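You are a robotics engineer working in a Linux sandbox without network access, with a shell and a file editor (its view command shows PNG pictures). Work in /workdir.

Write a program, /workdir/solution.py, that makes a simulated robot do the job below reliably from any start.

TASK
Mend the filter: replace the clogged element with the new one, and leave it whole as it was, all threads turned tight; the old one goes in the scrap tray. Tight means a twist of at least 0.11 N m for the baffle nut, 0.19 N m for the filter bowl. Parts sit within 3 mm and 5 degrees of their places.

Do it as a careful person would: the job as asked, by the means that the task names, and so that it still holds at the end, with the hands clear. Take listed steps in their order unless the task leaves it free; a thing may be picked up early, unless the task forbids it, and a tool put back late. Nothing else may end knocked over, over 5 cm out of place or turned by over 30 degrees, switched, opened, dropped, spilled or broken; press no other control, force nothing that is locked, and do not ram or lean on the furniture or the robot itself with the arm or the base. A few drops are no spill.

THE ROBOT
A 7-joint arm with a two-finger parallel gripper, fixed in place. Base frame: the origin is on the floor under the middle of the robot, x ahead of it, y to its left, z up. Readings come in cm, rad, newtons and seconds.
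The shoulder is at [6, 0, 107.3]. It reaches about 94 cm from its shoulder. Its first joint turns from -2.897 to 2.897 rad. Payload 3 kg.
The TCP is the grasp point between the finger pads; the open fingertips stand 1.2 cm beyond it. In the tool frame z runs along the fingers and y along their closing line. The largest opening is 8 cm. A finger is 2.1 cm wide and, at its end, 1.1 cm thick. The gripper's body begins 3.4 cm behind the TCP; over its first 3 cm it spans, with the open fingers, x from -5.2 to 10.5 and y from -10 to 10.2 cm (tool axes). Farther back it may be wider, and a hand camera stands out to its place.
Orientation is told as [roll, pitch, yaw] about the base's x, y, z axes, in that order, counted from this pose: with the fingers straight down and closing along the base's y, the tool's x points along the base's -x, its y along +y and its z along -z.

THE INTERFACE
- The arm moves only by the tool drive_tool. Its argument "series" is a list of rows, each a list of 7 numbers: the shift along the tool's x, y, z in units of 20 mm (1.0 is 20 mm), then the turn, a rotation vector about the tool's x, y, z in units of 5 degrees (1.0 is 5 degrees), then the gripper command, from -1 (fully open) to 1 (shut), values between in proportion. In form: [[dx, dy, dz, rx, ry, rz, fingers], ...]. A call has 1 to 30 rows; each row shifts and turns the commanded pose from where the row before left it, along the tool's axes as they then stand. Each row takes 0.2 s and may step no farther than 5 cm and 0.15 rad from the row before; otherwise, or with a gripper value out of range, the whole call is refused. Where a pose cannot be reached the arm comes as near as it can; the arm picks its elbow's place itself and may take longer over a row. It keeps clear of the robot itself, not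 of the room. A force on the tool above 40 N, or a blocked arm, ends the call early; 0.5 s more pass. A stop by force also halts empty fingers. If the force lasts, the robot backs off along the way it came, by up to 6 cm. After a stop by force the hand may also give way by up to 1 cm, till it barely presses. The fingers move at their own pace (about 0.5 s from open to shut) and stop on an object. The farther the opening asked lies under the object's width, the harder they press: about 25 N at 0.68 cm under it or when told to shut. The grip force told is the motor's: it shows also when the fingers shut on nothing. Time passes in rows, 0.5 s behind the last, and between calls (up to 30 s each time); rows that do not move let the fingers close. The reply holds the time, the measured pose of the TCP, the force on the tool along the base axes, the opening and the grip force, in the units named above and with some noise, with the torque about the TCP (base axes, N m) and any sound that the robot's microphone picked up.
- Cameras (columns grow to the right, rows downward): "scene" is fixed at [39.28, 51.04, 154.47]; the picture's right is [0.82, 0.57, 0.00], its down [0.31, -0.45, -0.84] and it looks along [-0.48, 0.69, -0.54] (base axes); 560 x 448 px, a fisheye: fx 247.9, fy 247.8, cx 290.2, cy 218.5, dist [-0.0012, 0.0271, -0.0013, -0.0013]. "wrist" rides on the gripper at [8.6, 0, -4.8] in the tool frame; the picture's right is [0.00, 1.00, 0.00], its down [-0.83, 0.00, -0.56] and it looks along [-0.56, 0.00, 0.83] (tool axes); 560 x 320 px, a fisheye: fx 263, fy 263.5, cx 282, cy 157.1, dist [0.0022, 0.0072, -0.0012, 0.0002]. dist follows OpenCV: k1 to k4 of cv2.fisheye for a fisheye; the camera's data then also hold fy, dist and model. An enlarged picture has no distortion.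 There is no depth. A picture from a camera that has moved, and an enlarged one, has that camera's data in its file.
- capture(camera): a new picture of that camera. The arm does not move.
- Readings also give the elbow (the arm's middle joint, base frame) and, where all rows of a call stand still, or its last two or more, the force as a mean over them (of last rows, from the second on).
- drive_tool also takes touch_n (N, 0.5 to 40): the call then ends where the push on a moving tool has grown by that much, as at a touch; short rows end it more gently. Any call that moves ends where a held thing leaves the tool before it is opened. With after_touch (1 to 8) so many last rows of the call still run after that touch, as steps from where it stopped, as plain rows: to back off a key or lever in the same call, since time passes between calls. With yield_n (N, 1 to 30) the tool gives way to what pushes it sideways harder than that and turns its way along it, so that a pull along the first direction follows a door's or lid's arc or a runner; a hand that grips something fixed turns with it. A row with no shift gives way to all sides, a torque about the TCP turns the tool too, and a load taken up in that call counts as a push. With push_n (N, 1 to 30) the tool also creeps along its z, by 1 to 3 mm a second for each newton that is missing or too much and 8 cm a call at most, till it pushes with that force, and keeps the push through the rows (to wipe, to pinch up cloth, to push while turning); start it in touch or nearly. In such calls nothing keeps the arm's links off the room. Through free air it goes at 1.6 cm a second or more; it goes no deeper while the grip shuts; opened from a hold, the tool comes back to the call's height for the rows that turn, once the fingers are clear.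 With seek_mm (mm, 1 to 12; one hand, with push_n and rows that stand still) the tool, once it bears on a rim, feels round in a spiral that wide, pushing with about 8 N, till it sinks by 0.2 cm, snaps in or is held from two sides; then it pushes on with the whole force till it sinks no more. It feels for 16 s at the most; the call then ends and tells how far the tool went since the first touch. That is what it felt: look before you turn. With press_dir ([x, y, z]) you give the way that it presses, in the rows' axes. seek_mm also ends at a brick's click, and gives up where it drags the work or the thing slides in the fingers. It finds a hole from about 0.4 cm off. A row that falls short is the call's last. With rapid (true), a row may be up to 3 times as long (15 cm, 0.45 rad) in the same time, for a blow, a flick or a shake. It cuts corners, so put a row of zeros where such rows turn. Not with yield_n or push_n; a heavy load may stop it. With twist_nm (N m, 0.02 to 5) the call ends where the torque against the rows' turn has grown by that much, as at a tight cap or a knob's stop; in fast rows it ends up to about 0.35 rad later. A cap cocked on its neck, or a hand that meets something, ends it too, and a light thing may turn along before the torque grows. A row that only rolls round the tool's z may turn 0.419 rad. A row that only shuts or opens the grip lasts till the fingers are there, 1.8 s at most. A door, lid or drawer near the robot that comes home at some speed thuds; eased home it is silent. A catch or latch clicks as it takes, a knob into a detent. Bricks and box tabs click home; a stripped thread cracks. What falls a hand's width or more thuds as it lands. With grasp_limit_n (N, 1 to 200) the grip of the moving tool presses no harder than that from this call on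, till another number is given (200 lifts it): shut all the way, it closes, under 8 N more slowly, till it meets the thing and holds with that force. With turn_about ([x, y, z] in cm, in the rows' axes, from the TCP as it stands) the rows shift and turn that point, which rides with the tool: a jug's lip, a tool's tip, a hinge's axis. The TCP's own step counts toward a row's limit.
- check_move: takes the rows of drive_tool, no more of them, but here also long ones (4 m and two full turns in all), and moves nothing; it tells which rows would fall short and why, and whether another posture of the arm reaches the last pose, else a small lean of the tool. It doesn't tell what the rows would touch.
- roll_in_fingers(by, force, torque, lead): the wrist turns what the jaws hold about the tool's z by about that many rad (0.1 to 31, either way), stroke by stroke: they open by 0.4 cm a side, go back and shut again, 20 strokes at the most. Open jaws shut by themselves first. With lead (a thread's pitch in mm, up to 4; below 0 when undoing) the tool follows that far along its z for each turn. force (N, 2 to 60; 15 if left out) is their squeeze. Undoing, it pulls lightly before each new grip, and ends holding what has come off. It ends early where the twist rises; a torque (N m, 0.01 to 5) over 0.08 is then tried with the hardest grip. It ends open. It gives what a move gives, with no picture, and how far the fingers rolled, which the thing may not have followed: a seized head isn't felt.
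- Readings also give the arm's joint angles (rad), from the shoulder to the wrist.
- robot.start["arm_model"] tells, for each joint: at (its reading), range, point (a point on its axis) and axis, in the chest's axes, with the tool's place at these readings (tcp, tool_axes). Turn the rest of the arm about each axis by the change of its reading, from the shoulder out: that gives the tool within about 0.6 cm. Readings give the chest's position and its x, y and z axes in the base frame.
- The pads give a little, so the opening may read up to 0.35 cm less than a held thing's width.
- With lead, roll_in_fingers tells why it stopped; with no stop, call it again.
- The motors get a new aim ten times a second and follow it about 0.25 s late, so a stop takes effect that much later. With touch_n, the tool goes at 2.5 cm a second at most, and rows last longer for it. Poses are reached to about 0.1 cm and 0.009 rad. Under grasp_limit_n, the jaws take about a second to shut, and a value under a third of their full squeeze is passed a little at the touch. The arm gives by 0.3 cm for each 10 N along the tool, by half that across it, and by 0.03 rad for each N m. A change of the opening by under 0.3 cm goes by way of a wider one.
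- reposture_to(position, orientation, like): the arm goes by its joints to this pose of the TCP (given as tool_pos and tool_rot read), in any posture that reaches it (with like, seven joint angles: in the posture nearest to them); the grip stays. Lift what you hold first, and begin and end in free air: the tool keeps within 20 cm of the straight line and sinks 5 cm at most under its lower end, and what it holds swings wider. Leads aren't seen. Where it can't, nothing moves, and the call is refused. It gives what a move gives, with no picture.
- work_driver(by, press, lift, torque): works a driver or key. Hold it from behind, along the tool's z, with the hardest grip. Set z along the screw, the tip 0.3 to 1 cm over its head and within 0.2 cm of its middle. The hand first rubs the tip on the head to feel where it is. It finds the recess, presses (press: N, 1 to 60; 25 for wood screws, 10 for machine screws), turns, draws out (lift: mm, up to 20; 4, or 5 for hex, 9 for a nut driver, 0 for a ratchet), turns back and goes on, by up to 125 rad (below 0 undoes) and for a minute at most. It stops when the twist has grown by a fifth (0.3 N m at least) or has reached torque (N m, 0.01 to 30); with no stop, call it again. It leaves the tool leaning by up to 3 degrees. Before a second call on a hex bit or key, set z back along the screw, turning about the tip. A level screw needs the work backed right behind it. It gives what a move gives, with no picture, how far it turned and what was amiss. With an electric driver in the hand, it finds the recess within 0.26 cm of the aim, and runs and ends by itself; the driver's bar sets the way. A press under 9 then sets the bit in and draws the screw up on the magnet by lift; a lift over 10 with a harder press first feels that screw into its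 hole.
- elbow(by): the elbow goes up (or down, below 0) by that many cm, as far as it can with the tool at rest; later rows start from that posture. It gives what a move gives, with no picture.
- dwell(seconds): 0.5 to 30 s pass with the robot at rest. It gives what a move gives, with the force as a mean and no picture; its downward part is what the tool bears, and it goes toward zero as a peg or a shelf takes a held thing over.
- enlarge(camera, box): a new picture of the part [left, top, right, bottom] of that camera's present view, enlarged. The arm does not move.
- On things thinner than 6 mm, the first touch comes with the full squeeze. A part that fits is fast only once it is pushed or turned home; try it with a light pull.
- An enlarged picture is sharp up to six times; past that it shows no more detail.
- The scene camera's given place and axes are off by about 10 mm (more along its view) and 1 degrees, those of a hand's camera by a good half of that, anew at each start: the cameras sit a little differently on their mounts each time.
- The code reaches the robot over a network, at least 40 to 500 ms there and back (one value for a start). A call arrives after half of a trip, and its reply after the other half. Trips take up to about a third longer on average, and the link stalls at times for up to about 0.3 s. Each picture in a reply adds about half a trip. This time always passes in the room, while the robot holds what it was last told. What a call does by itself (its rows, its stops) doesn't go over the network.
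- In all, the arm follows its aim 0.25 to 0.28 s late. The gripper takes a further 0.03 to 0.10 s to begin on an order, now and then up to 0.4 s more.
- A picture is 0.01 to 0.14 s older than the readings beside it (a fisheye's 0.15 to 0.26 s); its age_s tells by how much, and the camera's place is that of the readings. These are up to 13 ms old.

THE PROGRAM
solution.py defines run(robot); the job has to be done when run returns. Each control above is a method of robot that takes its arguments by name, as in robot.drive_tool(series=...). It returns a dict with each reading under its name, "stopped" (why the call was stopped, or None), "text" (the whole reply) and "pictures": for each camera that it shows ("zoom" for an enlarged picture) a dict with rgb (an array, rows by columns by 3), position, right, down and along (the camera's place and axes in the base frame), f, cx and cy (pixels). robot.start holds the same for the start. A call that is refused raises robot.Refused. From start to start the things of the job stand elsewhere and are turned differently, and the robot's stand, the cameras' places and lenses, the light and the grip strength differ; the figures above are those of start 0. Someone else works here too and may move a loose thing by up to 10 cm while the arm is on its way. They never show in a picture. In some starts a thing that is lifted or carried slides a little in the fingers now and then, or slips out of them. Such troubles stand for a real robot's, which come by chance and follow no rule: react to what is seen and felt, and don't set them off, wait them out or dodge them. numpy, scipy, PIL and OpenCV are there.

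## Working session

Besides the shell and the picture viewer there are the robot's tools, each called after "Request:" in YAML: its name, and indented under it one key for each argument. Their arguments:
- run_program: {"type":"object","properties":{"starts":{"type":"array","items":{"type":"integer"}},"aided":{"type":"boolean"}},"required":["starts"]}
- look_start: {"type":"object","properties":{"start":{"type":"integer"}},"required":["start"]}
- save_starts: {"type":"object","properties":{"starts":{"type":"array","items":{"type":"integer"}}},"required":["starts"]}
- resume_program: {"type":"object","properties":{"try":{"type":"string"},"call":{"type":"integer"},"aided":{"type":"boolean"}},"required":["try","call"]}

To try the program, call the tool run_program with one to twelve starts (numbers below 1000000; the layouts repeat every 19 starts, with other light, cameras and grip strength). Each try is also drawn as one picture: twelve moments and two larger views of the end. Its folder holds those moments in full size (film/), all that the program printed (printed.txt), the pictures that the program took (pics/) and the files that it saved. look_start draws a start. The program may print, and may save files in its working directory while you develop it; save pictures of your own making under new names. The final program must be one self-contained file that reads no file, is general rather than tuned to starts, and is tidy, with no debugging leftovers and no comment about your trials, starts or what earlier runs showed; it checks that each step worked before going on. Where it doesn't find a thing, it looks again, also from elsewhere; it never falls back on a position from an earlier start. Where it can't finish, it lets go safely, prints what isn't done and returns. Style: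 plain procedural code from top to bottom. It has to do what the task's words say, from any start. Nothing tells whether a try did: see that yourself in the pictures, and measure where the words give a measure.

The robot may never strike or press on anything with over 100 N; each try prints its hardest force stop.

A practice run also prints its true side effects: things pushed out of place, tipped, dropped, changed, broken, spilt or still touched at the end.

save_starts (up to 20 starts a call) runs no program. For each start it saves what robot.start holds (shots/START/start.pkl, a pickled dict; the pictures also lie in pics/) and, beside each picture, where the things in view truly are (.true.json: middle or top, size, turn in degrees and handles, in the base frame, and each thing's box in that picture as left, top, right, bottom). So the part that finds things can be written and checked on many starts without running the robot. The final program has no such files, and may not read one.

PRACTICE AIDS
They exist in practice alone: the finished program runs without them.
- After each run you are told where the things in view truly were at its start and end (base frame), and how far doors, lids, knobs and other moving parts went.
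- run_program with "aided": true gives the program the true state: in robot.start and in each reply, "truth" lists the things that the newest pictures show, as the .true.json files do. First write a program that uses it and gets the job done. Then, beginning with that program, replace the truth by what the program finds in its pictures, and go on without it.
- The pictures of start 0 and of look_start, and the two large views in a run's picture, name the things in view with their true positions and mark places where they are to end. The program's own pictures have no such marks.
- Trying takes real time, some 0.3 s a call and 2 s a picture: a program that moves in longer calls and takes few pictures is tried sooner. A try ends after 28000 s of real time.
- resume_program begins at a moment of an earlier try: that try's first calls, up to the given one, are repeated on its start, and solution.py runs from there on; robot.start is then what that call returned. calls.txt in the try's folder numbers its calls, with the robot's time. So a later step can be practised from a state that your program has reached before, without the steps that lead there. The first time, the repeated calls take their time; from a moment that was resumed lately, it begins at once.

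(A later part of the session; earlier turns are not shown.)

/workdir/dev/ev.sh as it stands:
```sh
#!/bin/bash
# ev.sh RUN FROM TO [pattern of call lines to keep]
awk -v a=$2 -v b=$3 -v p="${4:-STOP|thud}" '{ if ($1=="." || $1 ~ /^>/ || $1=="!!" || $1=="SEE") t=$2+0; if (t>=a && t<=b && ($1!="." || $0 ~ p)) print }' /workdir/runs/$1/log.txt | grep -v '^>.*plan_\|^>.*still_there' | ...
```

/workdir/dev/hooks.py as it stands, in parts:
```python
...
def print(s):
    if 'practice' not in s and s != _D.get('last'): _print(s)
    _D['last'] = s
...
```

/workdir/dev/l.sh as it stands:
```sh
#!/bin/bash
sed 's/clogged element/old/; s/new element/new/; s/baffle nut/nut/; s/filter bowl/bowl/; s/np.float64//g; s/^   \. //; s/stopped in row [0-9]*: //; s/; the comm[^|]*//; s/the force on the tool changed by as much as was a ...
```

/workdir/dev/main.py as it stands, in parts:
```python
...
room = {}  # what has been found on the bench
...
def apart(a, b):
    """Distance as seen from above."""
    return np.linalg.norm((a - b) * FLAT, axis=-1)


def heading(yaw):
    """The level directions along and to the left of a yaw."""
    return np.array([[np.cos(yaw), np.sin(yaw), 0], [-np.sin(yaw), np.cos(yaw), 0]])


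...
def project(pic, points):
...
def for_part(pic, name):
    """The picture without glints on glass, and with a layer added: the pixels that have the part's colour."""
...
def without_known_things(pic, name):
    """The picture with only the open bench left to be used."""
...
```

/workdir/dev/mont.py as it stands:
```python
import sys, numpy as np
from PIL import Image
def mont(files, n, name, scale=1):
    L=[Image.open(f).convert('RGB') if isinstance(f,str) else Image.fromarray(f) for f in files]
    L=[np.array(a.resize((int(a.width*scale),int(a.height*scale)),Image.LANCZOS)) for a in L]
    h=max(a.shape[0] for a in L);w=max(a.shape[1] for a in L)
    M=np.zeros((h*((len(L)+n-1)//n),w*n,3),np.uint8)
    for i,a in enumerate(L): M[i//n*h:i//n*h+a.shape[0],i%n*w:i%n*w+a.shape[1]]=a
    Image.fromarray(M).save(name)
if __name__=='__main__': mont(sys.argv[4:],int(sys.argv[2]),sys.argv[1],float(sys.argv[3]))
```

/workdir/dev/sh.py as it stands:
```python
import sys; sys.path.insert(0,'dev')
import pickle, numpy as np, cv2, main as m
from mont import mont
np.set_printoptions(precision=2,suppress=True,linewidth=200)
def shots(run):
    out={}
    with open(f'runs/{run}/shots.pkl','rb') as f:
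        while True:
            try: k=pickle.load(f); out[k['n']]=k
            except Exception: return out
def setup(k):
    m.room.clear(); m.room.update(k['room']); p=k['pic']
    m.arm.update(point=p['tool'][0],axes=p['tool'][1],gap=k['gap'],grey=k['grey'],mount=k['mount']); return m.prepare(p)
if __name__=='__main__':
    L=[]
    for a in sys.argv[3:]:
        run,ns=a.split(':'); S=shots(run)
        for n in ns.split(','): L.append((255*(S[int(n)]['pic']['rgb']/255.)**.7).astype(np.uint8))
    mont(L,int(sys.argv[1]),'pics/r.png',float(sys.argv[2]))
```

Request:
run_program:
  starts: [57,58,59,60,61,62,63,64,65,66,67,68]
  aided: true

```text
start 57: the program ran to its end; ended at 1275 s after 787 calls; force stops 0; side effects: none; picture: runs/022_start57/film.png
truly, at the start (base frame, cm): new element middle [27.7, 70.8, 76.0], turned 81.0 degrees; baffle nut middle [38.2, 59.4, 84.5], turned -45.0 degrees; filter bowl middle [38.2, 59.4, 84.2], turned -45.0 degrees; clogged element middle [38.2, 59.4, 81.6], turned -45.0 degrees; scrap tray top [58.0, 41.0, 74.5], turned -45.0 degrees
truly, at the end (base frame, cm): new element middle [38.2, 59.4, 81.6], turned -17.0 degrees; baffle nut middle [38.2, 59.4, 84.5], turned -119.0 degrees; filter bowl middle [38.2, 59.4, 84.2], turned 141.0 degrees; clogged element middle [58.5, 40.9, 76.5], turned 89.0 degrees; scrap tray top [58.5, 40.4, 74.5], turned -47.0 degrees; scrap tray middle [58.5, 40.4, 75.5], turned -47.0 degrees; leaflet middle [61.7, 66.2, 87.3], turned -51.0 degrees
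new element: there is no way to grasp the new element where it lies
The filter is mended.

start 58: the program ran to its end; ended at 1549 s after 843 calls; force stops 1, the hardest at 40 N; side effects: air baffle on the floor; picture: runs/022_start58/film.png
truly, at the start (base frame, cm): new element middle [82.6, 12.9, 76.0], turned -36.0 degrees; baffle nut middle [69.0, 10.0, 84.5], turned -90.0 degrees; filter bowl middle [69.0, 10.0, 84.2], turned -90.0 degrees; clogged element middle [69.0, 10.0, 81.6], turned -90.0 degrees; scrap tray top [70.0, -17.0, 74.5], turned -90.0 degrees
truly, at the end (base frame, cm): new element middle [69.0, 10.0, 81.6], turned 108.0 degrees; baffle nut middle [22.2, -12.9, 0.9], turned 1.0 degrees; filter bowl middle [64.9, 26.0, 78.6], turned -19.0 degrees; clogged element middle [70.2, -17.0, 76.5], turned 31.0 degrees; scrap tray top [70.0, -17.0, 74.5], turned -90.0 degrees; scrap tray middle [70.0, -17.0, 75.5], turned -90.0 degrees
baffle nut: the baffle nut was not found
Not done: screw the baffle nut tight; screw the bowl tight

start 59: the program ran to its end; ended at 806 s after 716 calls; force stops 0; side effects: none; picture: runs/022_start59/film.png
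truly, at the start (base frame, cm): new element middle [43.3, 54.8, 76.0], turned 174.0 degrees; baffle nut middle [55.9, 55.9, 84.5], turned -45.0 degrees; filter bowl middle [55.9, 55.9, 84.2], turned -45.0 degrees; clogged element middle [55.9, 55.9, 81.6], turned -45.0 degrees; scrap tray top [75.7, 37.5, 74.5], turned -45.0 degrees
truly, at the end (base frame, cm): 
baffle nut: there is no way to grasp the baffle nut where it lies
Not done: screw the baffle nut tight; screw the bowl tight

start 60: the program ran to its end; ended at 1124 s after 720 calls; force stops 0; side effects: none; picture: runs/022_start60/film.png
truly, at the start (base frame, cm): new element middle [30.9, 56.3, 76.0], turned -117.0 degrees; baffle nut middle [45.2, 52.3, 84.5], turned -45.0 degrees; filter bowl middle [45.2, 52.3, 84.2], turned -45.0 degrees; clogged element middle [45.2, 52.3, 81.6], turned -45.0 degrees; scrap tray top [65.0, 34.0, 74.5], turned -45.0 degrees
truly, at the end (base frame, cm): new element middle [45.2, 52.3, 81.6], turned 5.0 degrees; baffle nut middle [45.2, 52.3, 84.5], turned -127.0 degrees; filter bowl middle [45.2, 52.3, 84.2], turned 125.0 degrees; clogged element middle [65.0, 34.0, 76.5], turned -23.0 degrees; scrap tray top [65.0, 34.0, 74.5], turned -45.0 degrees; scrap tray middle [65.0, 34.0, 75.5], turned -45.0 degrees
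The filter is mended.

start 61: the program ran to its end; ended at 1176 s after 733 calls; force stops 0; side effects: none; picture: runs/022_start61/film.png
truly, at the start (base frame, cm): new element middle [26.1, 59.8, 76.0], turned 136.0 degrees; baffle nut middle [48.8, 55.9, 84.5], turned -45.0 degrees; filter bowl middle [48.8, 55.9, 84.2], turned -45.0 degrees; clogged element middle [48.8, 55.9, 81.6], turned -45.0 degrees; scrap tray top [68.6, 37.5, 74.5], turned -45.0 degrees
truly, at the end (base frame, cm): new element middle [48.8, 55.8, 81.6], turned -38.0 degrees; baffle nut middle [48.8, 55.9, 84.5], turned -117.0 degrees; filter bowl middle [48.8, 55.9, 84.2], turned 169.0 degrees; clogged element middle [68.7, 37.5, 76.5], turned -56.0 degrees; scrap tray top [68.6, 37.5, 74.5], turned -45.0 degrees; scrap tray middle [68.6, 37.5, 75.5], turned -45.0 degrees
The filter is mended.

start 62: the program ran to its end; ended at 952 s after 763 calls; force stops 0; side effects: none; picture: runs/022_start62/film.png
truly, at the start (base frame, cm): new element middle [35.7, 59.8, 76.0], turned -95.0 degrees; baffle nut middle [45.3, 66.5, 84.5], turned -45.0 degrees; filter bowl middle [45.3, 66.5, 84.2], turned -45.0 degrees; clogged element middle [45.3, 66.5, 81.6], turned -45.0 degrees; scrap tray top [65.1, 48.1, 74.5], turned -45.0 degrees
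truly, at the end (base frame, cm): new element middle [45.3, 66.4, 81.6], turned -34.0 degrees; baffle nut middle [50.6, 58.6, 74.9], turned 94.0 degrees; filter bowl middle [32.7, 62.3, 78.6], turned 31.0 degrees; clogged element middle [53.1, 61.2, 75.4], turned 173.0 degrees; scrap tray top [65.1, 48.1, 74.5], turned -45.0 degrees; scrap tray middle [65.1, 48.1, 75.5], turned -45.0 degrees; leaflet middle [67.1, 93.6, 87.3], turned -49.0 degrees
clogged element: there is no way to grasp the clogged element where it lies
baffle nut: there is no way to grasp the clogged element where it lies
clogged element: there is no way to grasp the clogged element where it lies
Not done: screw the baffle nut tight; screw the bowl tight; put the clogged element in the scrap tray

start 63: the program ran to its end; ended at 779 s after 468 calls; force stops 8, the hardest at 49 N; side effects: none; picture: runs/022_start63/film.png
truly, at the start (base frame, cm): new element middle [42.9, 70.0, 76.0], turned -25.0 degrees; baffle nut middle [52.3, 52.3, 84.5], turned -45.0 degrees; filter bowl middle [52.3, 52.3, 84.2], turned -45.0 degrees; clogged element middle [52.3, 52.3, 81.6], turned -45.0 degrees; scrap tray top [72.1, 34.0, 74.5], turned -45.0 degrees
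truly, at the end (base frame, cm): new element middle [52.3, 52.3, 81.6], turned -27.0 degrees; baffle nut middle [40.2, 47.5, 74.9], turned 72.0 degrees; filter bowl middle [44.8, 42.8, 78.6], turned 28.0 degrees; clogged element middle [72.4, 34.0, 76.5], turned 164.0 degrees; scrap tray top [72.1, 34.0, 74.5], turned -45.0 degrees; scrap tray middle [72.1, 34.0, 75.5], turned -45.0 degrees; leaflet middle [87.0, 72.3, 87.3], turned -50.0 degrees
baffle nut: a move was stopped (stopped in row 4: the force on the tool passed its limit at 40 N (the readings are from after the stop); the commanded pose is now the measured one)
baffle nut: a move was stopped (stopped in row 4: the force on the tool passed its limit at 49 N (the readings are from after the stop); the commanded pose is now the measured one)
baffle nut: a move was stopped (stopped in row 4: the force on the tool passed its limit at 40 N (the readings are from after the stop); the commanded pose is now the measured one)
Not done: screw the baffle nut tight; screw the bowl tight

start 64: the program ran to its end; ended at 1576 s after 849 calls; force stops 0; side effects: air baffle on the floor; picture: runs/022_start64/film.png
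truly, at the start (base frame, cm): new element middle [26.3, 81.5, 76.0], turned -25.0 degrees; baffle nut middle [34.6, 55.9, 84.5], turned -45.0 degrees; filter bowl middle [34.6, 55.9, 84.2], turned -45.0 degrees; clogged element middle [34.6, 55.9, 81.6], turned -45.0 degrees; scrap tray top [54.4, 37.5, 74.5], turned -45.0 degrees; scrap tray middle [54.4, 37.5, 75.5], turned -45.0 degrees
truly, at the end (base frame, cm): new element middle [34.6, 55.8, 81.6], turned -25.0 degrees; baffle nut middle [15.4, 19.5, 1.4], turned -80.0 degrees; filter bowl middle [31.8, 41.9, 76.6], turned -40.0 degrees; clogged element middle [54.6, 37.5, 76.5], turned -157.0 degrees; scrap tray top [54.4, 37.5, 74.5], turned -45.0 degrees; scrap tray middle [54.4, 37.5, 75.5], turned -45.0 degrees
baffle nut: the baffle nut was not found
Not done: screw the baffle nut tight; screw the bowl tight

start 65: the program ran to its end; ended at 1275 s after 667 calls; force stops 0; side effects: air element on the floor; picture: runs/022_start65/film.png
truly, at the start (base frame, cm): new element middle [28.0, 70.6, 76.0], turned 136.0 degrees; baffle nut middle [38.2, 59.4, 84.5], turned -45.0 degrees; filter bowl middle [38.2, 59.4, 84.2], turned -45.0 degrees; clogged element middle [38.2, 59.4, 81.6], turned -45.0 degrees; scrap tray top [58.0, 41.0, 74.5], turned -45.0 degrees
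truly, at the end (base frame, cm): baffle nut middle [29.5, 54.9, 74.9], turned -37.0 degrees; filter bowl middle [38.8, 43.8, 78.6], turned 25.0 degrees; clogged element middle [54.1, 44.7, 76.5], turned -45.0 degrees; scrap tray top [58.0, 41.0, 74.5], turned -45.0 degrees; scrap tray middle [58.0, 41.0, 75.5], turned -45.0 degrees; leaflet middle [60.6, 77.6, 87.3], turned -57.0 degrees
new element: the new element was not found
Not done: put the new element in; screw the baffle nut tight; screw the bowl tight

start 66: the program ran to its end; ended at 524 s after 462 calls; force stops 0; side effects: none; picture: runs/022_start66/film.png
truly, at the start (base frame, cm): new element middle [32.8, 68.5, 76.0], turned 131.0 degrees; baffle nut middle [41.7, 55.9, 84.5], turned -45.0 degrees; filter bowl middle [41.7, 55.9, 84.2], turned -45.0 degrees; clogged element middle [41.7, 55.9, 81.6], turned -45.0 degrees; scrap tray top [61.5, 37.5, 74.5], turned -45.0 degrees
truly, at the end (base frame, cm): new element middle [44.2, 80.7, 75.4], turned 168.0 degrees; baffle nut middle [23.1, 62.6, 74.9], turned 90.0 degrees; filter bowl middle [38.7, 40.9, 76.6], turned -36.0 degrees; clogged element middle [65.0, 36.0, 75.9], turned 68.0 degrees; scrap tray top [61.5, 37.5, 74.5], turned -45.0 degrees; scrap tray middle [61.5, 37.5, 75.5], turned -45.0 degrees
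new element: there is no way to grasp the new element where it lies
Not done: put the new element in; screw the baffle nut tight; screw the bowl tight

start 67: the program ran to its end; ended at 1045 s after 649 calls; force stops 0; side effects: none; picture: runs/022_start67/film.png
truly, at the start (base frame, cm): new element middle [19.7, 61.8, 76.0], turned 95.0 degrees; baffle nut middle [41.7, 62.9, 84.5], turned -45.0 degrees; filter bowl middle [41.7, 62.9, 84.2], turned -45.0 degrees; clogged element middle [41.7, 62.9, 81.6], turned -45.0 degrees; scrap tray top [61.5, 44.5, 74.5], turned -45.0 degrees
truly, at the end (base frame, cm): new element middle [41.7, 63.0, 81.6], turned 95.0 degrees; baffle nut middle [41.7, 62.9, 84.5], turned 91.0 degrees; filter bowl middle [41.7, 62.9, 84.2], turned 154.0 degrees; clogged element middle [61.5, 44.6, 76.5], turned -45.0 degrees; scrap tray top [61.5, 44.5, 74.5], turned -45.0 degrees; scrap tray middle [61.5, 44.5, 75.5], turned -45.0 degrees; leaflet middle [68.4, 74.2, 87.3], turned -37.0 degrees
The filter is mended.

start 68: the program ran to its end; ended at 2556 s after 1617 calls; force stops 1, the hardest at 40 N; side effects: none; picture: runs/022_start68/film.png
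truly, at the start (base frame, cm): new element middle [35.8, 47.8, 76.0], turned 178.0 degrees; baffle nut middle [45.3, 52.3, 84.5], turned -45.0 degrees; filter bowl middle [45.3, 52.3, 84.2], turned -45.0 degrees; clogged element middle [45.3, 52.3, 81.6], turned -45.0 degrees; scrap tray top [65.1, 33.9, 74.5], turned -45.0 degrees
truly, at the end (base frame, cm): new element middle [45.2, 52.3, 81.6], turned -145.0 degrees; baffle nut middle [45.3, 52.3, 84.5], turned -36.0 degrees; filter bowl middle [46.3, 25.3, 76.6], turned 1.0 degrees; clogged element middle [66.1, 35.1, 75.9], turned -120.0 degrees; scrap tray top [65.1, 33.9, 74.5], turned -45.0 degrees; scrap tray middle [65.1, 33.9, 75.5], turned -45.0 degrees
filter bowl: the filter bowl could not be grasped
Not done: screw the bowl tight
```

```bash
cd /workdir && cat > dev/drops.py <<'EOF'
import sys,re,glob,numpy as np
sys.path.insert(0,'dev')
from sh import *
for d in sorted(glob.glob(f'runs/{sys.argv[1]}_start*'),key=lambda d:int(d.split('start')[1])):
    S=shots(d[5:]); L=open(d+'/log.txt').read().split('\n'); room=S[max(S)]['room']; H=m.heading(room['yaw']); out=[]
    for i,l in enumerate(L):
        if l.startswith('DROP'):
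            name=' '.join(l.split()[1:3]); t=float(L[i+1].split()[1]); at=re.search(r'at \[([^\]]*)\] height (\S+)',l)
            ks=[k for k in S.values() if k['clock']>t and name in (k['fresh'] or [])]
            tr=ks[0]['truth'][name] if ks else None
            p=np.array(at[1].split(),float)
            out.append(f"{name.split()[1 if 'elem' not in name else 0][:4]}@{t:.0f} ({p[0]:.0f},{p[1]:.0f}) h{float(at[2]):.0f}->"+(f"({(H@(np.array(tr['centre'])-room['base']))[0]:.0f},{(H@(np.array(tr['centre'])-room['base']))[1]:.0f},{tr['centre'][2]-74:.0f}) t{tr['tilt']}" if tr else 'LOST'))
    print(d[9:],' | '.join(out))
EOF
python3 dev/drops.py 022
```

```text
start57 bowl@145 (-3,-3) h13->(-16,-15,3) t94 | nut@346 (-2,-0) h12->(-9,4,1) t180 | clog@394 (0,-5) h11->(0,-14,2) t180 | new@486 (0,2) h12->(7,8,1) t90 | nut@743 (-8,8) h3->(-9,9,1) t0 | bowl@978 (0,-0) h14->(5,-14,3) t94
start58 bowl@151 (-0,2) h13->(0,0,11) t0 | nut@486 (-8,-8) h6->(-8,-7,1) t0 | clog@537 (0,-5) h11->(0,-11,2) t180 | new@629 (5,1) h12->(10,9,1) t90 | nut@773 (-2,-1) h12->(-47,-23,-73) t180
start59 bowl@169 (-12,-12) h2->(-11,-12,5) t0 | nut@356 (-4,8) h7->(2,33,1) t0 | clog@430 (0,-9) h6->(0,-16,2) t180 | new@535 (-4,4) h10->LOST
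start60 bowl@150 (-10,-10) h3->(-16,-7,3) t94 | nut@324 (-7,21) h2->(-7,19,1) t0 | clog@384 (0,-2) h12->(0,0,8) t0 | new@521 (-3,5) h10->(-8,7,1) t90 | nut@655 (-2,6) h9->(-5,12,1) t180 | bowl@996 (-2,15) h2->(-1,14,5) t0
start61 bowl@137 (-1,-1) h13->(0,-0,11) t0 | nut@470 (-4,1) h12->(-22,1,1) t0 | clog@543 (0,-2) h12->(-0,-0,8) t0 | new@673 (-1,1) h12->(2,11,1) t90 | nut@827 (-8,0) h7->(-9,0,1) t0 | bowl@1055 (-12,-11) h2->(-12,-12,5) t0
start62 bowl@170 (-10,-11) h3->(-11,-13,5) t0 | nut@344 (-1,-3) h12->(-2,-9,1) t0 | clog@391 (1,-16) h5->(2,-9,1) t90 | new@576 (-10,2) h2->(-11,0,1) t90
start63 bowl@160 (-9,-9) h3->(-9,-10,5) t0 | nut@348 (-12,5) h6->(-12,5,1) t0 | clog@402 (0,-13) h6->(0,-11,2) t0 | new@523 (4,14) h2->(5,16,2) t0
start64 bowl@159 (-7,-7) h8->(-12,-8,3) t94 | nut@319 (-2,2) h12->(-39,-12,-73) t107 | clog@462 (0,-5) h11->(1,-13,2) t180 | new@599 (10,19) h2->(10,21,2) t0
start65 bowl@150 (-10,-10) h3->(-11,-11,5) t0 | nut@336 (-9,3) h7->(-9,3,1) t0 | clog@382 (1,-23) h5->(1,-22,2) t0 | new@441 (0,2) h12->(-3,85,-73) t90
start66 bowl@133 (-8,-8) h6->(-13,-8,3) t94 | nut@298 (-9,20) h2->(-8,18,1) t0 | clog@349 (0,-7) h9->(9,-8,1) t90 | new@454 (1,5) h12->(19,16,1) t90
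start67 bowl@143 (-8,-8) h6->(-10,-4,3) t94 | nut@341 (-12,-16) h2->(-11,-14,1) t0 | clog@388 (0,-2) h12->(-0,-0,8) t0 | new@521 (-14,12) h2->(-13,12,2) t0 | nut@611 (-9,-12) h7->(-10,-13,1) t0 | bowl@925 (-7,7) h4->(-8,8,5) t0
start68 bowl@132 (-3,-4) h13->(-18,-20,3) t94 | nut@332 (-2,12) h6->(-2,10,1) t0 | clog@383 (1,-22) h5->(3,-27,2) t90 | new@429 (-2,1) h12->(-18,10,1) t90 | nut@537 (-2,9) h6->(-2,9,1) t0
```

```bash
cd /workdir && bash dev/ev.sh 022_start63 575 640 "." | cut -c1-170 | tail -42
```

```text
589.80 follow<follow<travel p [49.5 50.54 94.22] r [-0. -0. 0.84] F [ 0.3 -0.3 -0.4] g 4.75 0.10 q [-0.33 0.96 0.21] 
590.90 look<look<off_seat p [49.51 50.54 94.22] r [-0. -0. 0.84] F [ 0.4 -1.4 0.6] g 4.75 0.10 q [-0.33 0.96 0.21] 
595.40 follow<follow<travel p [54.19 49.54 94.24] r [0. 0. 2.35] F [-0.1 -0.4 1.2] g 4.75 0.10 q [-0.54 1.07 -1.25] 
596.50 look<look<off_seat p [54.18 49.55 94.24] r [0. 0. 2.35] F [-0.2 0.2 -0.6] g 4.75 0.10 q [-0.54 1.07 -1.25] 
 = off_seat 0.10
> 596.50 screw_on nut
>> 596.50 fetch nut
>>> 596.50 pick nut
>>>> 596.50 locate nut
598.70 set_fingers<locate<pick p [54.18 49.55 94.24] r [0. 0. 2.35] F [ 0.6 -1. -0.3] g 7.97 0.00 q [-0.54 1.07 -1.25] 
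600.00 follow< p [54.2 49.54 94.6 ] r [0. 0. 2.35] F [ 0.5 -0.2 -0.5] g 7.97 0.00 q [-0.53 1.07 -1.25] 
603.50 follow<follow<travel p [38.32 46.11 94.57] r [0. 0. 0.94] F [ 0.5 -0.6 -0.1] g 7.97 0.00 q [-0.22 0.8 0.17] 
604.50 look<look<open_view p [38.31 46.17 94.56] r [0. 0. 0.94] F [ 0.2 0.5 -0.1] g 7.97 0.00 q [-0.22 0.8 0.17] 
 SEE 604.50 pic 31 nut rad 3 OK scores [(0.82, 0), (0.64, 180), (0.56, 107)] at [40.28 47.49 74.99] yaw 0.00 err [ 0.08 -0.01 0.09] true tilt 0 72.00
 = plan_grasp ((([40.28, 47.49, 75.69]), 0.94, 0.0, 5.19), [])
608.20 follow<follow<travel p [40.25 47.37 94.53] r [0. 0. 0.94] F [-0.4 0.9 0.2] g 7.97 0.10 q [-0.26 0.83 0.17] 
610.00 follow< p [40.28 47.51 83.26] r [-0.01 0.01 0.95] F [1.2 1. 0.6] g 7.97 0.10 q [-0.45 0.65 0.3 ] STOP the force on the tool passed its limit at 40 N (the readings 
!! 610.00 pick Setback a move was stopped (the force on the tool passed its limit at 40 N (the readings are from after the stop)
!! 610.00 fetch Setback a move was stopped (the force on the tool passed its limit at 40 N (the readings are from after the stop)
!! 610.00 screw_on Setback a move was stopped (the force on the tool passed its limit at 40 N (the readings are from after the stop)
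> 610.00 clear_hand
611.50 set_fingers<clear_hand p [40.28 47.5 83.26] r [-0.01 0.01 0.95] F [ 0.2 0. -0.3] g 7.97 0.10 q [-0.45 0.64 0.3 ] 
618.30 follow< p [40.33 47.59 92.13] r [0.01 0.01 0.95] F [0. 0.2 0.2] g 7.97 0.10 q [-0.29 0.8 0.19] 
620.30 follow< p [40.36 47.52 94.02] r [0. 0.01 0.95] F [0.3 0.1 0.3] g 7.97 0.10 q [-0.26 0.84 0.17] 
> 620.30 screw_on nut
>> 620.30 fetch nut
>>> 620.30 pick nut
>>>> 620.30 locate nut
621.70 set_fingers<locate<pick p [40.35 47.52 94.01] r [0. 0.01 0.95] F [ 0.1 -0.1 0.2] g 7.97 0.00 q [-0.26 0.84 0.17] 
623.10 follow< p [40.44 47.53 94.65] r [0. 0.01 0.95] F [-0.1 0.9 0.2] g 7.97 0.10 q [-0.26 0.85 0.16] 
624.10 follow<follow<travel p [38.3 46.09 94.59] r [-0. -0. 0.95] F [ 1. -0.1 0. ] g 7.97 0.10 q [-0.22 0.8 0.16] 
625.10 look<look<open_view p [38.3 46.09 94.59] r [-0. -0. 0.94] F [ 0. -0.6 -0.2] g 7.97 0.10 q [-0.22 0.8 0.17] 
 SEE 625.10 pic 32 nut rad 3 OK scores [(0.8, 0), (0.62, 180), (0.58, 107)] at [40.24 47.5 74.99] yaw 0.00 err [0.04 0. 0.09] true tilt 0 72.00
 = plan_grasp ((([40.24, 47.5 , 75.69]), 0.94, 0.0, 5.19), [])
629.00 follow<follow<travel p [40.27 47.48 94.57] r [-0. -0. 0.94] F [ 0.4 -0.7 0.3] g 7.97 0.10 q [-0.26 0.83 0.18] 
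630.80 follow< p [40.25 47.45 83.24] r [-0.01 0.01 0.94] F [ 0.1 -1.2 1.7] g 7.97 0.00 q [-0.44 0.64 0.3 ] STOP the force on the tool passed its limit at 40 N (the readin
!! 630.80 pick Setback a move was stopped (the force on the tool passed its limit at 40 N (the readings are from after the stop)
!! 630.80 fetch Setback a move was stopped (the force on the tool passed its limit at 40 N (the readings are from after the stop)
!! 630.80 screw_on Setback a move was stopped (the force on the tool passed its limit at 40 N (the readings are from after the stop)
> 630.80 clear_hand
632.20 set_fingers<clear_hand p [40.26 47.45 83.26] r [-0.01 0. 0.94] F [-0.9 -0.5 1.2] g 7.96 0.00 q [-0.44 0.64 0.3 ] 
639.10 follow< p [40.38 47.36 92.14] r [0.01 0.01 0.94] F [0.9 0.3 0.7] g 7.97 0.00 q [-0.28 0.79 0.19] 
```

```bash
cd /workdir && grep -n -B7 -A3 "passed its limit" runs/022_start58/log.txt runs/022_start68/log.txt -h | bash dev/l.sh | cut -c1-190
```

```text
170- . 325.20 follow<follow<move p [69.08 9.96 86.92] r [ 0. -0.01 -0.47] F [ 0.6 0.2 -5.1] Mz 0.01 g 4.90 37.70 q [-0.22 0.74 0.76] | off [ 0.11 -0. 2.12] tilt 0 yaw -26.00
171- . 326.00 follow<follow<move p [69.09 9.96 86.92] r [ 0. -0.01 -0.47] F [-5.1 -0.3 -0.1] Mz 0.02 g 4.90 37.40 q [-0.22 0.74 0.77] | off [ 0.12 -0. 2.12] tilt 0 yaw -26.00
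172- . 329.00 set_fingers<regrip<unscrew p [69.06 9.95 86.79] r [ 0. -0.01 -0.47] F [-0.5 -0.2 0.5] Mz 0.02 g 6.47 0.00 q [-0.22 0.74 0.77] 
173- . 330.00 spin<regrip<unscrew p [69.15 9.86 86.8 ] r [ 0.01 -0.01 -1.26] F [-0.3 0.2 -0.7] Mz 0.02 g 6.47 0.00 q [-0.1 0.72 1.48] 
174- . 330.80 follow<follow<move p [69.04 10.03 86.65] r [ 0. -0. -1.24] F [ 0. -0.4 0.9] Mz 0.02 g 6.47 0.00 q [-0.1 0.73 1.46] 
175- . 332.10 set_fingers<take_hold<regrip p [69. 10.02 86.66] r [ 0. -0. -1.24] F [-0.2 -0.2 -0.3] Mz 0.01 g 4.89 37.60 q [-0.1 0.73 1.46] 
176- . 333.70 follow<follow<move p [69. 10.02 86.66] r [ 0. -0. -1.24] F [ 0.5 -0.7 -2.7] Mz 0.03 g 4.89 37.60 q [-0.1 0.73 1.46] | off [-0.02 -0.01 1.86] tilt 0 yaw -26.00
177: . 334.70 spin<unscrew<take_from_filter p [69. 10.01 86.7 ] r [-0. 0. -0.98] F [-1.5 0.2 -0.1] Mz -0.03 g 4.85 36.80 q [-0.13 0.74 1.22] STOP the force on the tool passed its limit at 40
178- . 335.50 follow<follow<move p [69.05 9.99 86.86] r [ 0. 0. -0.98] F [ 0.6 -0.5 -0.2] Mz 0.04 g 4.85 36.40 q [-0.13 0.74 1.22] | off [ 0.04 -0.04 1.86] tilt 0 yaw -19.00
179- . 337.00 follow<follow<move p [69.03 10.01 87.01] r [-0. 0. -0.98] F [-0.4 -0.2 -0.2] Mz 0.03 g 4.85 36.60 q [-0.13 0.75 1.22] | off [ 0.01 -0.03 1.91] tilt 0 yaw -19.00
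180- . 337.80 follow<follow<move p [68.93 10. 87.11] r [-0. 0. -0.98] F [-0.5 -0.9 -0.5] Mz -0.02 g 4.85 36.20 q [-0.13 0.75 1.22] | off [ 0.02 -0.02 1.91] tilt 0 yaw -19.00
--
383- . 526.50 follow<follow<move p [36.35 58.34 79.25] r [ 0. 0. -0.48] F [ 0.5 -0.2 0.7] Mz 0.02 g 5.18 0.10 q [-0.34 0.68 1.78] 
384->>>> 526.50 still_there nut
385- . 527.20 look<look<still_there p [36.33 58.31 79.23] r [ 0. 0. -0.48] F [-0.8 0.7 -0.3] Mz -0.02 g 5.18 0.10 q [-0.34 0.68 1.78] 
386- NEAR pic 31 nut 0.61 err [0.05 0. 0.09]
387- = still_there True
388- . 528.20 follow<follow<move p [36.48 58.18 79.1 ] r [-0.01 -0. -0.48] F [0.1 0.4 0.8] Mz 0.03 g 5.18 0.00 q [-0.35 0.69 1.78] 
389- . 531.20 follow<follow<move p [36.53 58.06 75.41] r [-0.01 -0. -0.48] F [0.4 0.6 0.5] Mz 0.00 g 5.18 0.10 q [-0.39 0.64 1.8 ] 
390: . 532.10 set_fingers<take_hold<pick p [36.57 58.04 75.5 ] r [-0. 0. -0.48] F [-1.3 0.9 0.6] Mz -0.01 g 2.64 0.00 q [-0.39 0.64 1.8 ] STOP the force on the tool passed its limit at 40 N 
391- . 533.60 follow<follow<move p [36.63 58.12 76.99] r [-0. 0. -0.48] F [-0.2 -0.5 -0.9] Mz -0.02 g 2.29 37.10 q [-0.38 0.66 1.8 ] | off [-0.07 0.02 0.59] tilt 0 yaw 79.00
392->> 533.60 lower_onto_filter nut 0.60 3.53 0.00
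393- . 535.70 follow<follow<move p [36.6 58.09 77.98] r [-0. 0. -0.48] F [-0.3 0.2 -0.2] Mz 0.02 g 2.29 37.00 q [-0.37 0.67 1.79] | off [-0.13 -0.03 0.58] tilt 0 yaw 79.00
```

```bash
cd /workdir && bash dev/ev.sh 022_start59 530 760 | grep -v "^>\|^!!" | cut -c1-190 | head -14; echo; bash dev/ev.sh 022_start68 690 790 "pick p|take_hold" | cut -c1-190 | head -30
```

```text
 = plan_release (([55.85, 55.85, 82.37]), 0.44, 0.0, 0.0, 6.47)
DROP new lower_onto_filter at [-4.35 3.58] height 9.50
 SEE 546.10 pic 26 new rad 3 NONE scores []
 SEE 546.10 pic 26 new rad 35 NONE scores [(0.16, 90), (0.0, 0)] at [69.22 41.46 75.35] yaw 140.00 err [ 25.92 -13.34 -0.65] true tilt 0 174.00
 SEE 560.60 pic 27 new rad 3 NONE scores []
 SEE 560.60 pic 27 new rad 35 OK scores [(0.97, 90), (0.97, 90), (0.97, 90), (0.96, 90)] at [38.26 45.17 75.34] yaw 81.28 err [-5.04 -9.63 -0.66] true tilt 0 174.00
 SEE 573.00 pic 28 new rad 3 OK scores [(0.87, 90)] at [38.11 45.01 75.34] yaw 78.47 err [-5.19 -9.79 -0.66] true tilt 0 174.00
 = plan_grasp ((([38.33, 46.09, 75.89]), 1.36, 0.80, 4.58), [])
 NEAR pic 29 new 0.97 err [-5.34 -9.77 -0.66]
 = still_there True
 = plan_release (([56.18, 55.39, 82.55]), 2.15, -0.76, 0.0, 2.75)
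609.80 follow< p [56.18 55.46 84.05] r [-0.01 -0.76 2.16] F [-0.7 0.1 -0.2] g 2.64 44.00 q [-0.18 0.8 -1.51] STOP touch| off [ 0.76 11.15 10.3 ] tilt 0 yaw 174.00
615.10 feel_in<fit_element p [56.16 55.49 83.03] r [ 0. -0.76 2.15] F [-0.8 0.1 0.8] g 2.64 44.50 q [-0.18 0.8 -1.52] STOP it sank and bears again, or is held from two sides| off [ 0.15 11.1
 = off_seat 0.06

690.40 set_fingers<take_hold<regrip p [45.27 52.32 85.56] r [0. 0. 1.43] F [2.2 0.8 0. ] g 2.30 37.50 q [-0.35 0.79 -0.29] 
>> 690.40 tighten nut
 = tighten True
> 697.30 screw_on bowl
>> 697.30 fetch bowl
>>> 697.30 pick bowl
>>>> 697.30 locate bowl
698.60 set_fingers<locate<pick p [45.29 52.44 91.46] r [-0. 0. 1.22] F [-0.1 0.1 0.1] g 7.99 0.00 q [-0.27 0.88 -0.12] 
 SEE 703.00 pic 34 bowl rad 3 OK scores [(0.57, 94), (0.24, 0)] at [46.35 18.26 76.59] yaw -91.46 err [ 0.05 -7.04 -0.01] true tilt 94 1.00
 = plan_grasp ((([46.31, 16.36, 76.46]), -1.33, 0.80, 8.0), [])
 NEAR pic 35 bowl 0.33 err [ 0.5 -7.28 -0.01]
 = still_there False
>>>> 713.60 locate bowl
715.90 set_fingers<locate<pick p [46.24 16.34 82.74] r [ 0. 0.81 -1.34] F [ 0.2 1.1 -0.8] g 7.99 0.10 q [1.15 0.88 0.5 ] 
 SEE 722.30 pic 36 bowl rad 3 OK scores [(0.57, 94), (0.22, 0)] at [46.42 18.21 76.59] yaw -89.93 err [ 0.12 -7.09 -0.01] true tilt 94 1.00
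 = plan_grasp ((([46.42, 16.31, 76.46]), -1.30, 0.80, 8.0), [])
 NEAR pic 37 bowl 0.33 err [ 0.42 -7.28 -0.01]
 = still_there False
741.00 set_fingers<take_hold<pick p [46.51 16.29 76.58] r [ 0.01 0.81 -1.31] F [-0.7 -0.1 0.3] g 0.00 28.40 q [1.19 0.83 0.38] 
742.60 set_fingers<take_hold<pick p [46.51 16.29 76.58] r [ 0.01 0.81 -1.31] F [-0.4 -0.1 -0.8] g 8.00 0.00 q [1.19 0.83 0.38] 
>>>> 743.60 locate bowl
744.70 set_fingers<locate<pick p [46.33 16.39 82.77] r [ 0. 0.81 -1.3 ] F [0. 0.1 0.1] g 8.00 0.10 q [1.11 0.9 0.5 ] 
 SEE 751.10 pic 38 bowl rad 3 OK scores [(0.55, 94), (0.23, 0)] at [46.49 18.22 76.59] yaw -89.93 err [ 0.19 -7.08 -0.01] true tilt 94 1.00
 = plan_grasp ((([46.5 , 16.33, 76.46]), -1.30, 0.80, 8.0), [])
 NEAR pic 39 bowl 0.34 err [ 0.25 -7.09 -0.01]
 = still_there False
772.00 set_fingers<take_hold<pick p [46.36 16.3 76.53] r [ 0. 0.81 -1.3 ] F [ 0.3 0.4 -0.3] g 0.00 19.90 q [1.19 0.82 0.38] 
773.50 set_fingers<take_hold<pick p [46.35 16.3 76.53] r [ 0. 0.81 -1.3 ] F [-0.3 0.8 -0.3] g 7.97 0.10 q [1.19 0.83 0.38] 
>>>> 774.50 locate bowl
775.60 set_fingers<locate<pick p [46.53 16.31 82.85] r [ 0. 0.81 -1.3 ] F [-0.5 -0.1 -0.2] g 7.97 0.00 q [1.11 0.89 0.5 ] 
```

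```bash
cd /workdir && python3 - <<'EOF'
import sys; sys.path.insert(0,'dev')
from sh import *
L=[]
for run,name in (('022_start59',m.NUT),('022_start62',m.OLD),('022_start66',m.NEW),('022_start68',m.BOWL)):
    S=shots(run); ks=[k for k in S.values() if k['by']=='open_view' and name in k['room']['parts']]
    k=ks[-6]; room=k['room']; H=m.heading(room['yaw'])
    print(run,k['n'],'R base %.0f'%m.apart(room['base'],m.SHOULDER),{n:(np.round(H@(f-room['base']),1).tolist(),np.round(H@a,2).tolist(),round(float(m.apart(f,m.SHOULDER)))) for n,(f,a) in room['parts'].items()},room['fitted'],[np.round(H@(b['centre']-9.5*b['axes'][0]-room['base']),1) for b in room['leaflet']])
    L.append((255*(k['pic']['rgb']/255.)**.7).astype(np.uint8))
mont(L,2,'pics/r.png',1.0)
EOF
```

```text
022_start59 35 R base 75 {'filter bowl': ([-11.5, -11.6], [0.0, 0.0], 64), 'baffle nut': ([2.5, 33.3], [0.0, 0.0], 86), 'clogged element': ([1.1, -27.0], [0.0, 0.0], 79)} {'new element'} [array([14.6,  1.1])]
022_start62 87 R base 77 {'baffle nut': ([-1.8, -9.3], [0.0, 0.0], 74), 'clogged element': ([0.2, -10.5], [0.79, 0.62], 75), 'filter bowl': ([-12.0, 6.0], [0.0, 0.0], 68)} {'new element'} [array([25.3,  4.4])]
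022_start66 31 R base 66 {'filter bowl': ([-8.3, -7.4], [-0.97, -0.23], 57), 'baffle nut': ([-8.3, 18.0], [0.0, 0.0], 65), 'clogged element': ([3.1, -32.4], [-0.4, 0.92], 70), 'new element': ([17.7, 14.6], [0.85, 0.53], 87)} set() [array([26.2,  4.2])]
022_start68 152 R base 65 {'filter bowl': ([-20.0, -21.7], [-0.72, -0.69], 46), 'clogged element': ([3.0, -28.8], [-0.29, 0.96], 71)} {'new element', 'baffle nut'} [array([24.1,  7.1])]
```

View /workdir/pics/r.png

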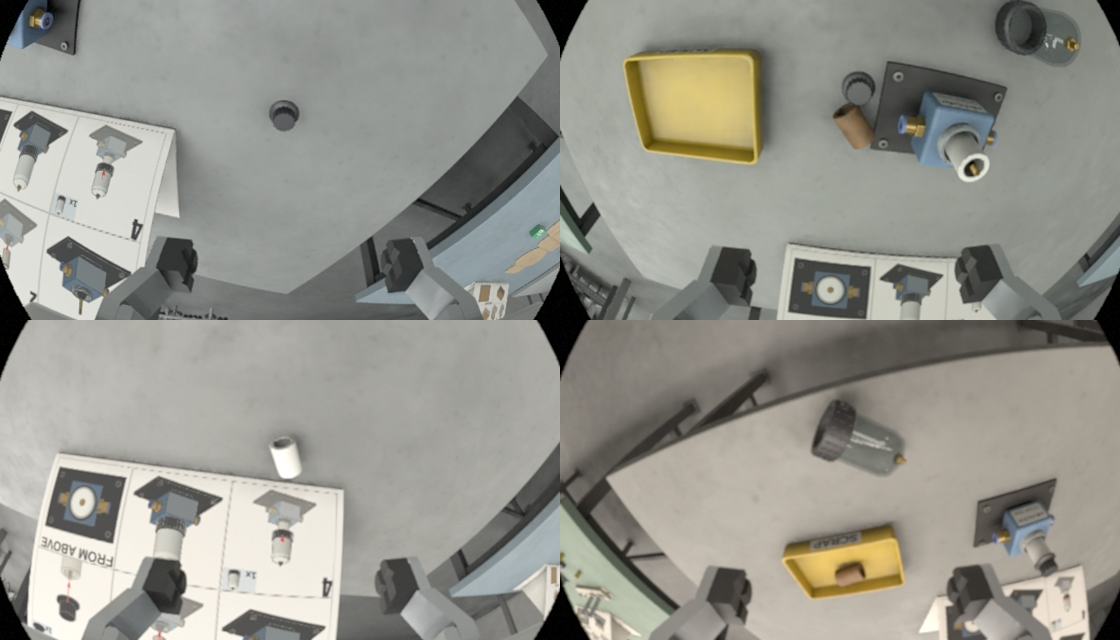

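```bash
cd /workdir && python3 - <<'EOF'
import sys; sys.path.insert(0,'dev')
from sh import *
S=shots('022_start57'); last=None
for k in S.values():
    t=k['truth'].get('scrap tray')
    if t and t['centre']!=last: last=t['centre']; print(k['n'],k['clock'],last)
EOF
bash dev/ev.sh 022_start57 975 1130 | grep -v "^!!" | cut -c1-180 | head -30
```

```text
2 7.3 [58.0, 41.0, 75.5]
63 1137.3 [58.5, 40.4, 75.5]
> 978.30 clear_hand
> 979.70 screw_on bowl
>> 979.70 fetch bowl
>>> 979.70 pick bowl
>>>> 979.70 locate bowl
 SEE 988.50 pic 55 bowl rad 3 NONE scores []
 SEE 988.50 pic 55 bowl rad 35 NONE scores [(0.47, 94), (0.47, 94), (0.47, 94), (0.23, 94)] at [51.65 53.05 76.5 ] yaw 138.47 err [-0.25 -0.15 -0.1 ] true tilt 94 -129.00
 SEE 1010.10 pic 56 bowl rad 3 NONE scores []
 SEE 1010.10 pic 56 bowl rad 35 NONE scores [(0.43, 94), (0.43, 94), (0.42, 94), (0.29, 0)] at [51.99 53.35 76.5 ] yaw 143.06 err [ 0.09 0.15 -0.1 ] true tilt 94 -129.00
 SEE 1025.10 pic 57 bowl rad 3 NONE scores []
 SEE 1025.10 pic 57 bowl rad 35 NONE scores [(0.39, 94), (0.39, 94), (0.39, 94), (0.39, 94)] at [51.84 53.06 76.5 ] yaw 140.00 err [-0.06 -0.14 -0.1 ] true tilt 94 -129.00
 SEE 1047.90 pic 58 bowl rad 3 NONE scores []
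 SEE 1047.90 pic 58 bowl rad 35 OK scores [(0.52, 94), (0.52, 94), (0.52, 94), (0.35, 94)] at [51.69 53.07 76.5 ] yaw 140.00 err [-0.21 -0.13 -0.1 ] true tilt 94 -129.00
 SEE 1071.30 pic 59 bowl rad 3 OK scores [(0.6, 94), (0.3, 0)] at [51.79 53.18 76.5 ] yaw 141.53 err [-0.11 -0.02 -0.1 ] true tilt 94 -129.00
 = plan_grasp ((([50.31, 54.36, 76.37]), 2.99, 0.36, 8.0), [])
 NEAR pic 60 bowl 0.46 err [ 0.15 -0.09 -0.1 ]
 = still_there False
>>>> 1085.80 locate bowl
 SEE 1095.20 pic 61 bowl rad 3 OK scores [(0.63, 94), (0.16, 0)] at [51.82 53.17 76.5 ] yaw 141.53 err [-0.08 -0.03 -0.1 ] true tilt 94 -129.00
 = plan_grasp ((([50.34, 54.35, 76.37]), 2.99, 0.36, 8.0), [])
 NEAR pic 62 bowl 0.45 err [ 0.11 -0.11 -0.1 ]
 = still_there False
>>> 1117.70 put_down
 = plan_release (([19. , 61.12, 80.71]), 2.47, -0.80, 0.47, 1.00)
1126.90 follow< p [19.07 61.21 81.26] r [ 0. -0.81 2.47] F [-0.4 0.5 0.8] g 5.28 25.30 q [ 0.43 0.34 -1.86] STOP touch| off [2.21 0.55 0.39] tilt 35 yaw -114.00
```

```bash
cd /workdir && python3 - <<'EOF'
import re,glob,numpy as np,collections
T=collections.defaultdict(list);F=collections.defaultdict(list)
for f in glob.glob('runs/02[012]_*/log.txt')+glob.glob('runs/01[67]_*/log.txt'):
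    for l in open(f):
        x=re.search(r' SEE \S+ pic (\d+) (\w+ \w+) rad (\d+) .* scores \[\((\S+),.* err \[([^\]]*)\]',l)
        if x and '022_start59' not in f:
            e=np.array(x[5].split(),float); (T if np.linalg.norm(e)<1.2 else F)[x[2]].append((float(x[4]),f[5:16],x[1]))
for n in T:
    t=np.sort([a[0] for a in T[n]]); fl=sorted(F[n],reverse=True)
    print(n,'true',len(t),'lowest',t[:14],'\n   false',len(fl),'>0.35:',sum(a[0]>.35 for a in fl),[a for a in fl if a[1]!='022_start68'][:10])
EOF
```

```text
new element true 226 lowest [0.23 0.29 0.41 0.5  0.55 0.59 0.62 0.69 0.69 0.69 0.7  0.7  0.71 0.71] 
   false 81 >0.35: 8 [(0.5, '017_start28', '52'), (0.48, '017_start28', '59'), (0.47, '017_start28', '73'), (0.47, '017_start28', '45'), (0.47, '017_start28', '38'), (0.46, '022_start57', '29'), (0.46, '017_start28', '80'), (0.46, '017_start28', '66'), (0.31, '016_start7/', '11'), (0.29, '017_start31', '11')]
clogged element true 201 lowest [0.31 0.56 0.58 0.58 0.62 0.63 0.63 0.64 0.64 0.64 0.65 0.65 0.65 0.65] 
   false 16 >0.35: 0 [(0.18, '022_start66', '17'), (0.0, '022_start67', '18'), (0.0, '022_start64', '28'), (0.0, '022_start62', '17'), (0.0, '022_start61', '24'), (0.0, '022_start60', '17'), (0.0, '021_start45', '15'), (0.0, '017_start24', '69'), (0.0, '017_start24', '61'), (0.0, '017_start24', '53')]
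baffle nut true 151 lowest [0.35 0.36 0.36 0.41 0.43 0.44 0.44 0.45 0.46 0.48 0.49 0.52 0.53 0.54] 
   false 238 >0.35: 89 [(0.59, '017_start26', '41'), (0.54, '017_start26', '42'), (0.5, '017_start27', '32'), (0.49, '022_start64', '89'), (0.49, '022_start64', '54'), (0.49, '017_start26', '18'), (0.49, '017_start23', '15'), (0.47, '022_start64', '61'), (0.47, '017_start26', '18'), (0.46, '022_start64', '68')]
filter bowl true 114 lowest [0.39 0.4  0.42 0.43 0.47 0.49 0.49 0.49 0.49 0.5  0.5  0.52 0.56 0.57] 
   false 124 >0.35: 72 [(0.53, '022_start57', '15'), (0.5, '017_start24', '13'), (0.49, '017_start23', '13'), (0.47, '017_start28', '13'), (0.41, '017_start26', '15'), (0.38, '017_start30', '44'), (0.38, '017_start26', '14'), (0.34, '020_start43', '13'), (0.33, '020_start35', '18'), (0.33, '020_start35', '18')]
```

```bash
cd /workdir && python3 - <<'EOF'
import sys,re; sys.path.insert(0,'dev')
from sh import *
L=[]
for run,n,name in (('022_start64',89,m.NUT),('017_start27',32,m.NUT),('017_start23',15,m.NUT),('017_start28',52,m.NEW),('022_start57',15,m.BOWL),('017_start24',13,m.BOWL)):
    k=shots(run)[n]; pic=setup(k); p2=m.without_known_things(m.for_part(pic,name),name)
    best=max(((float(x[1]),np.array(x[2].split(),float)) for l in open(f'runs/{run}/log.txt') for x in [re.search(rf'SEE \S+ pic {n} .*scores \[\((\S+),.* at \[([^\]]*)\]',l)] if x),key=lambda a:a[0])
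    im=(255*(k['pic']['rgb']/255.)**.7*(0.6+0.4*p2['valid'][...,None])).astype(np.uint8).copy(); cv2.circle(im,tuple(m.project(pic,best[1]).astype(int).tolist()),22,(255,0,0),1); L.append(im)
mont(L,2,'pics/r.png',0.9)
EOF
```

```text
(no output)
```

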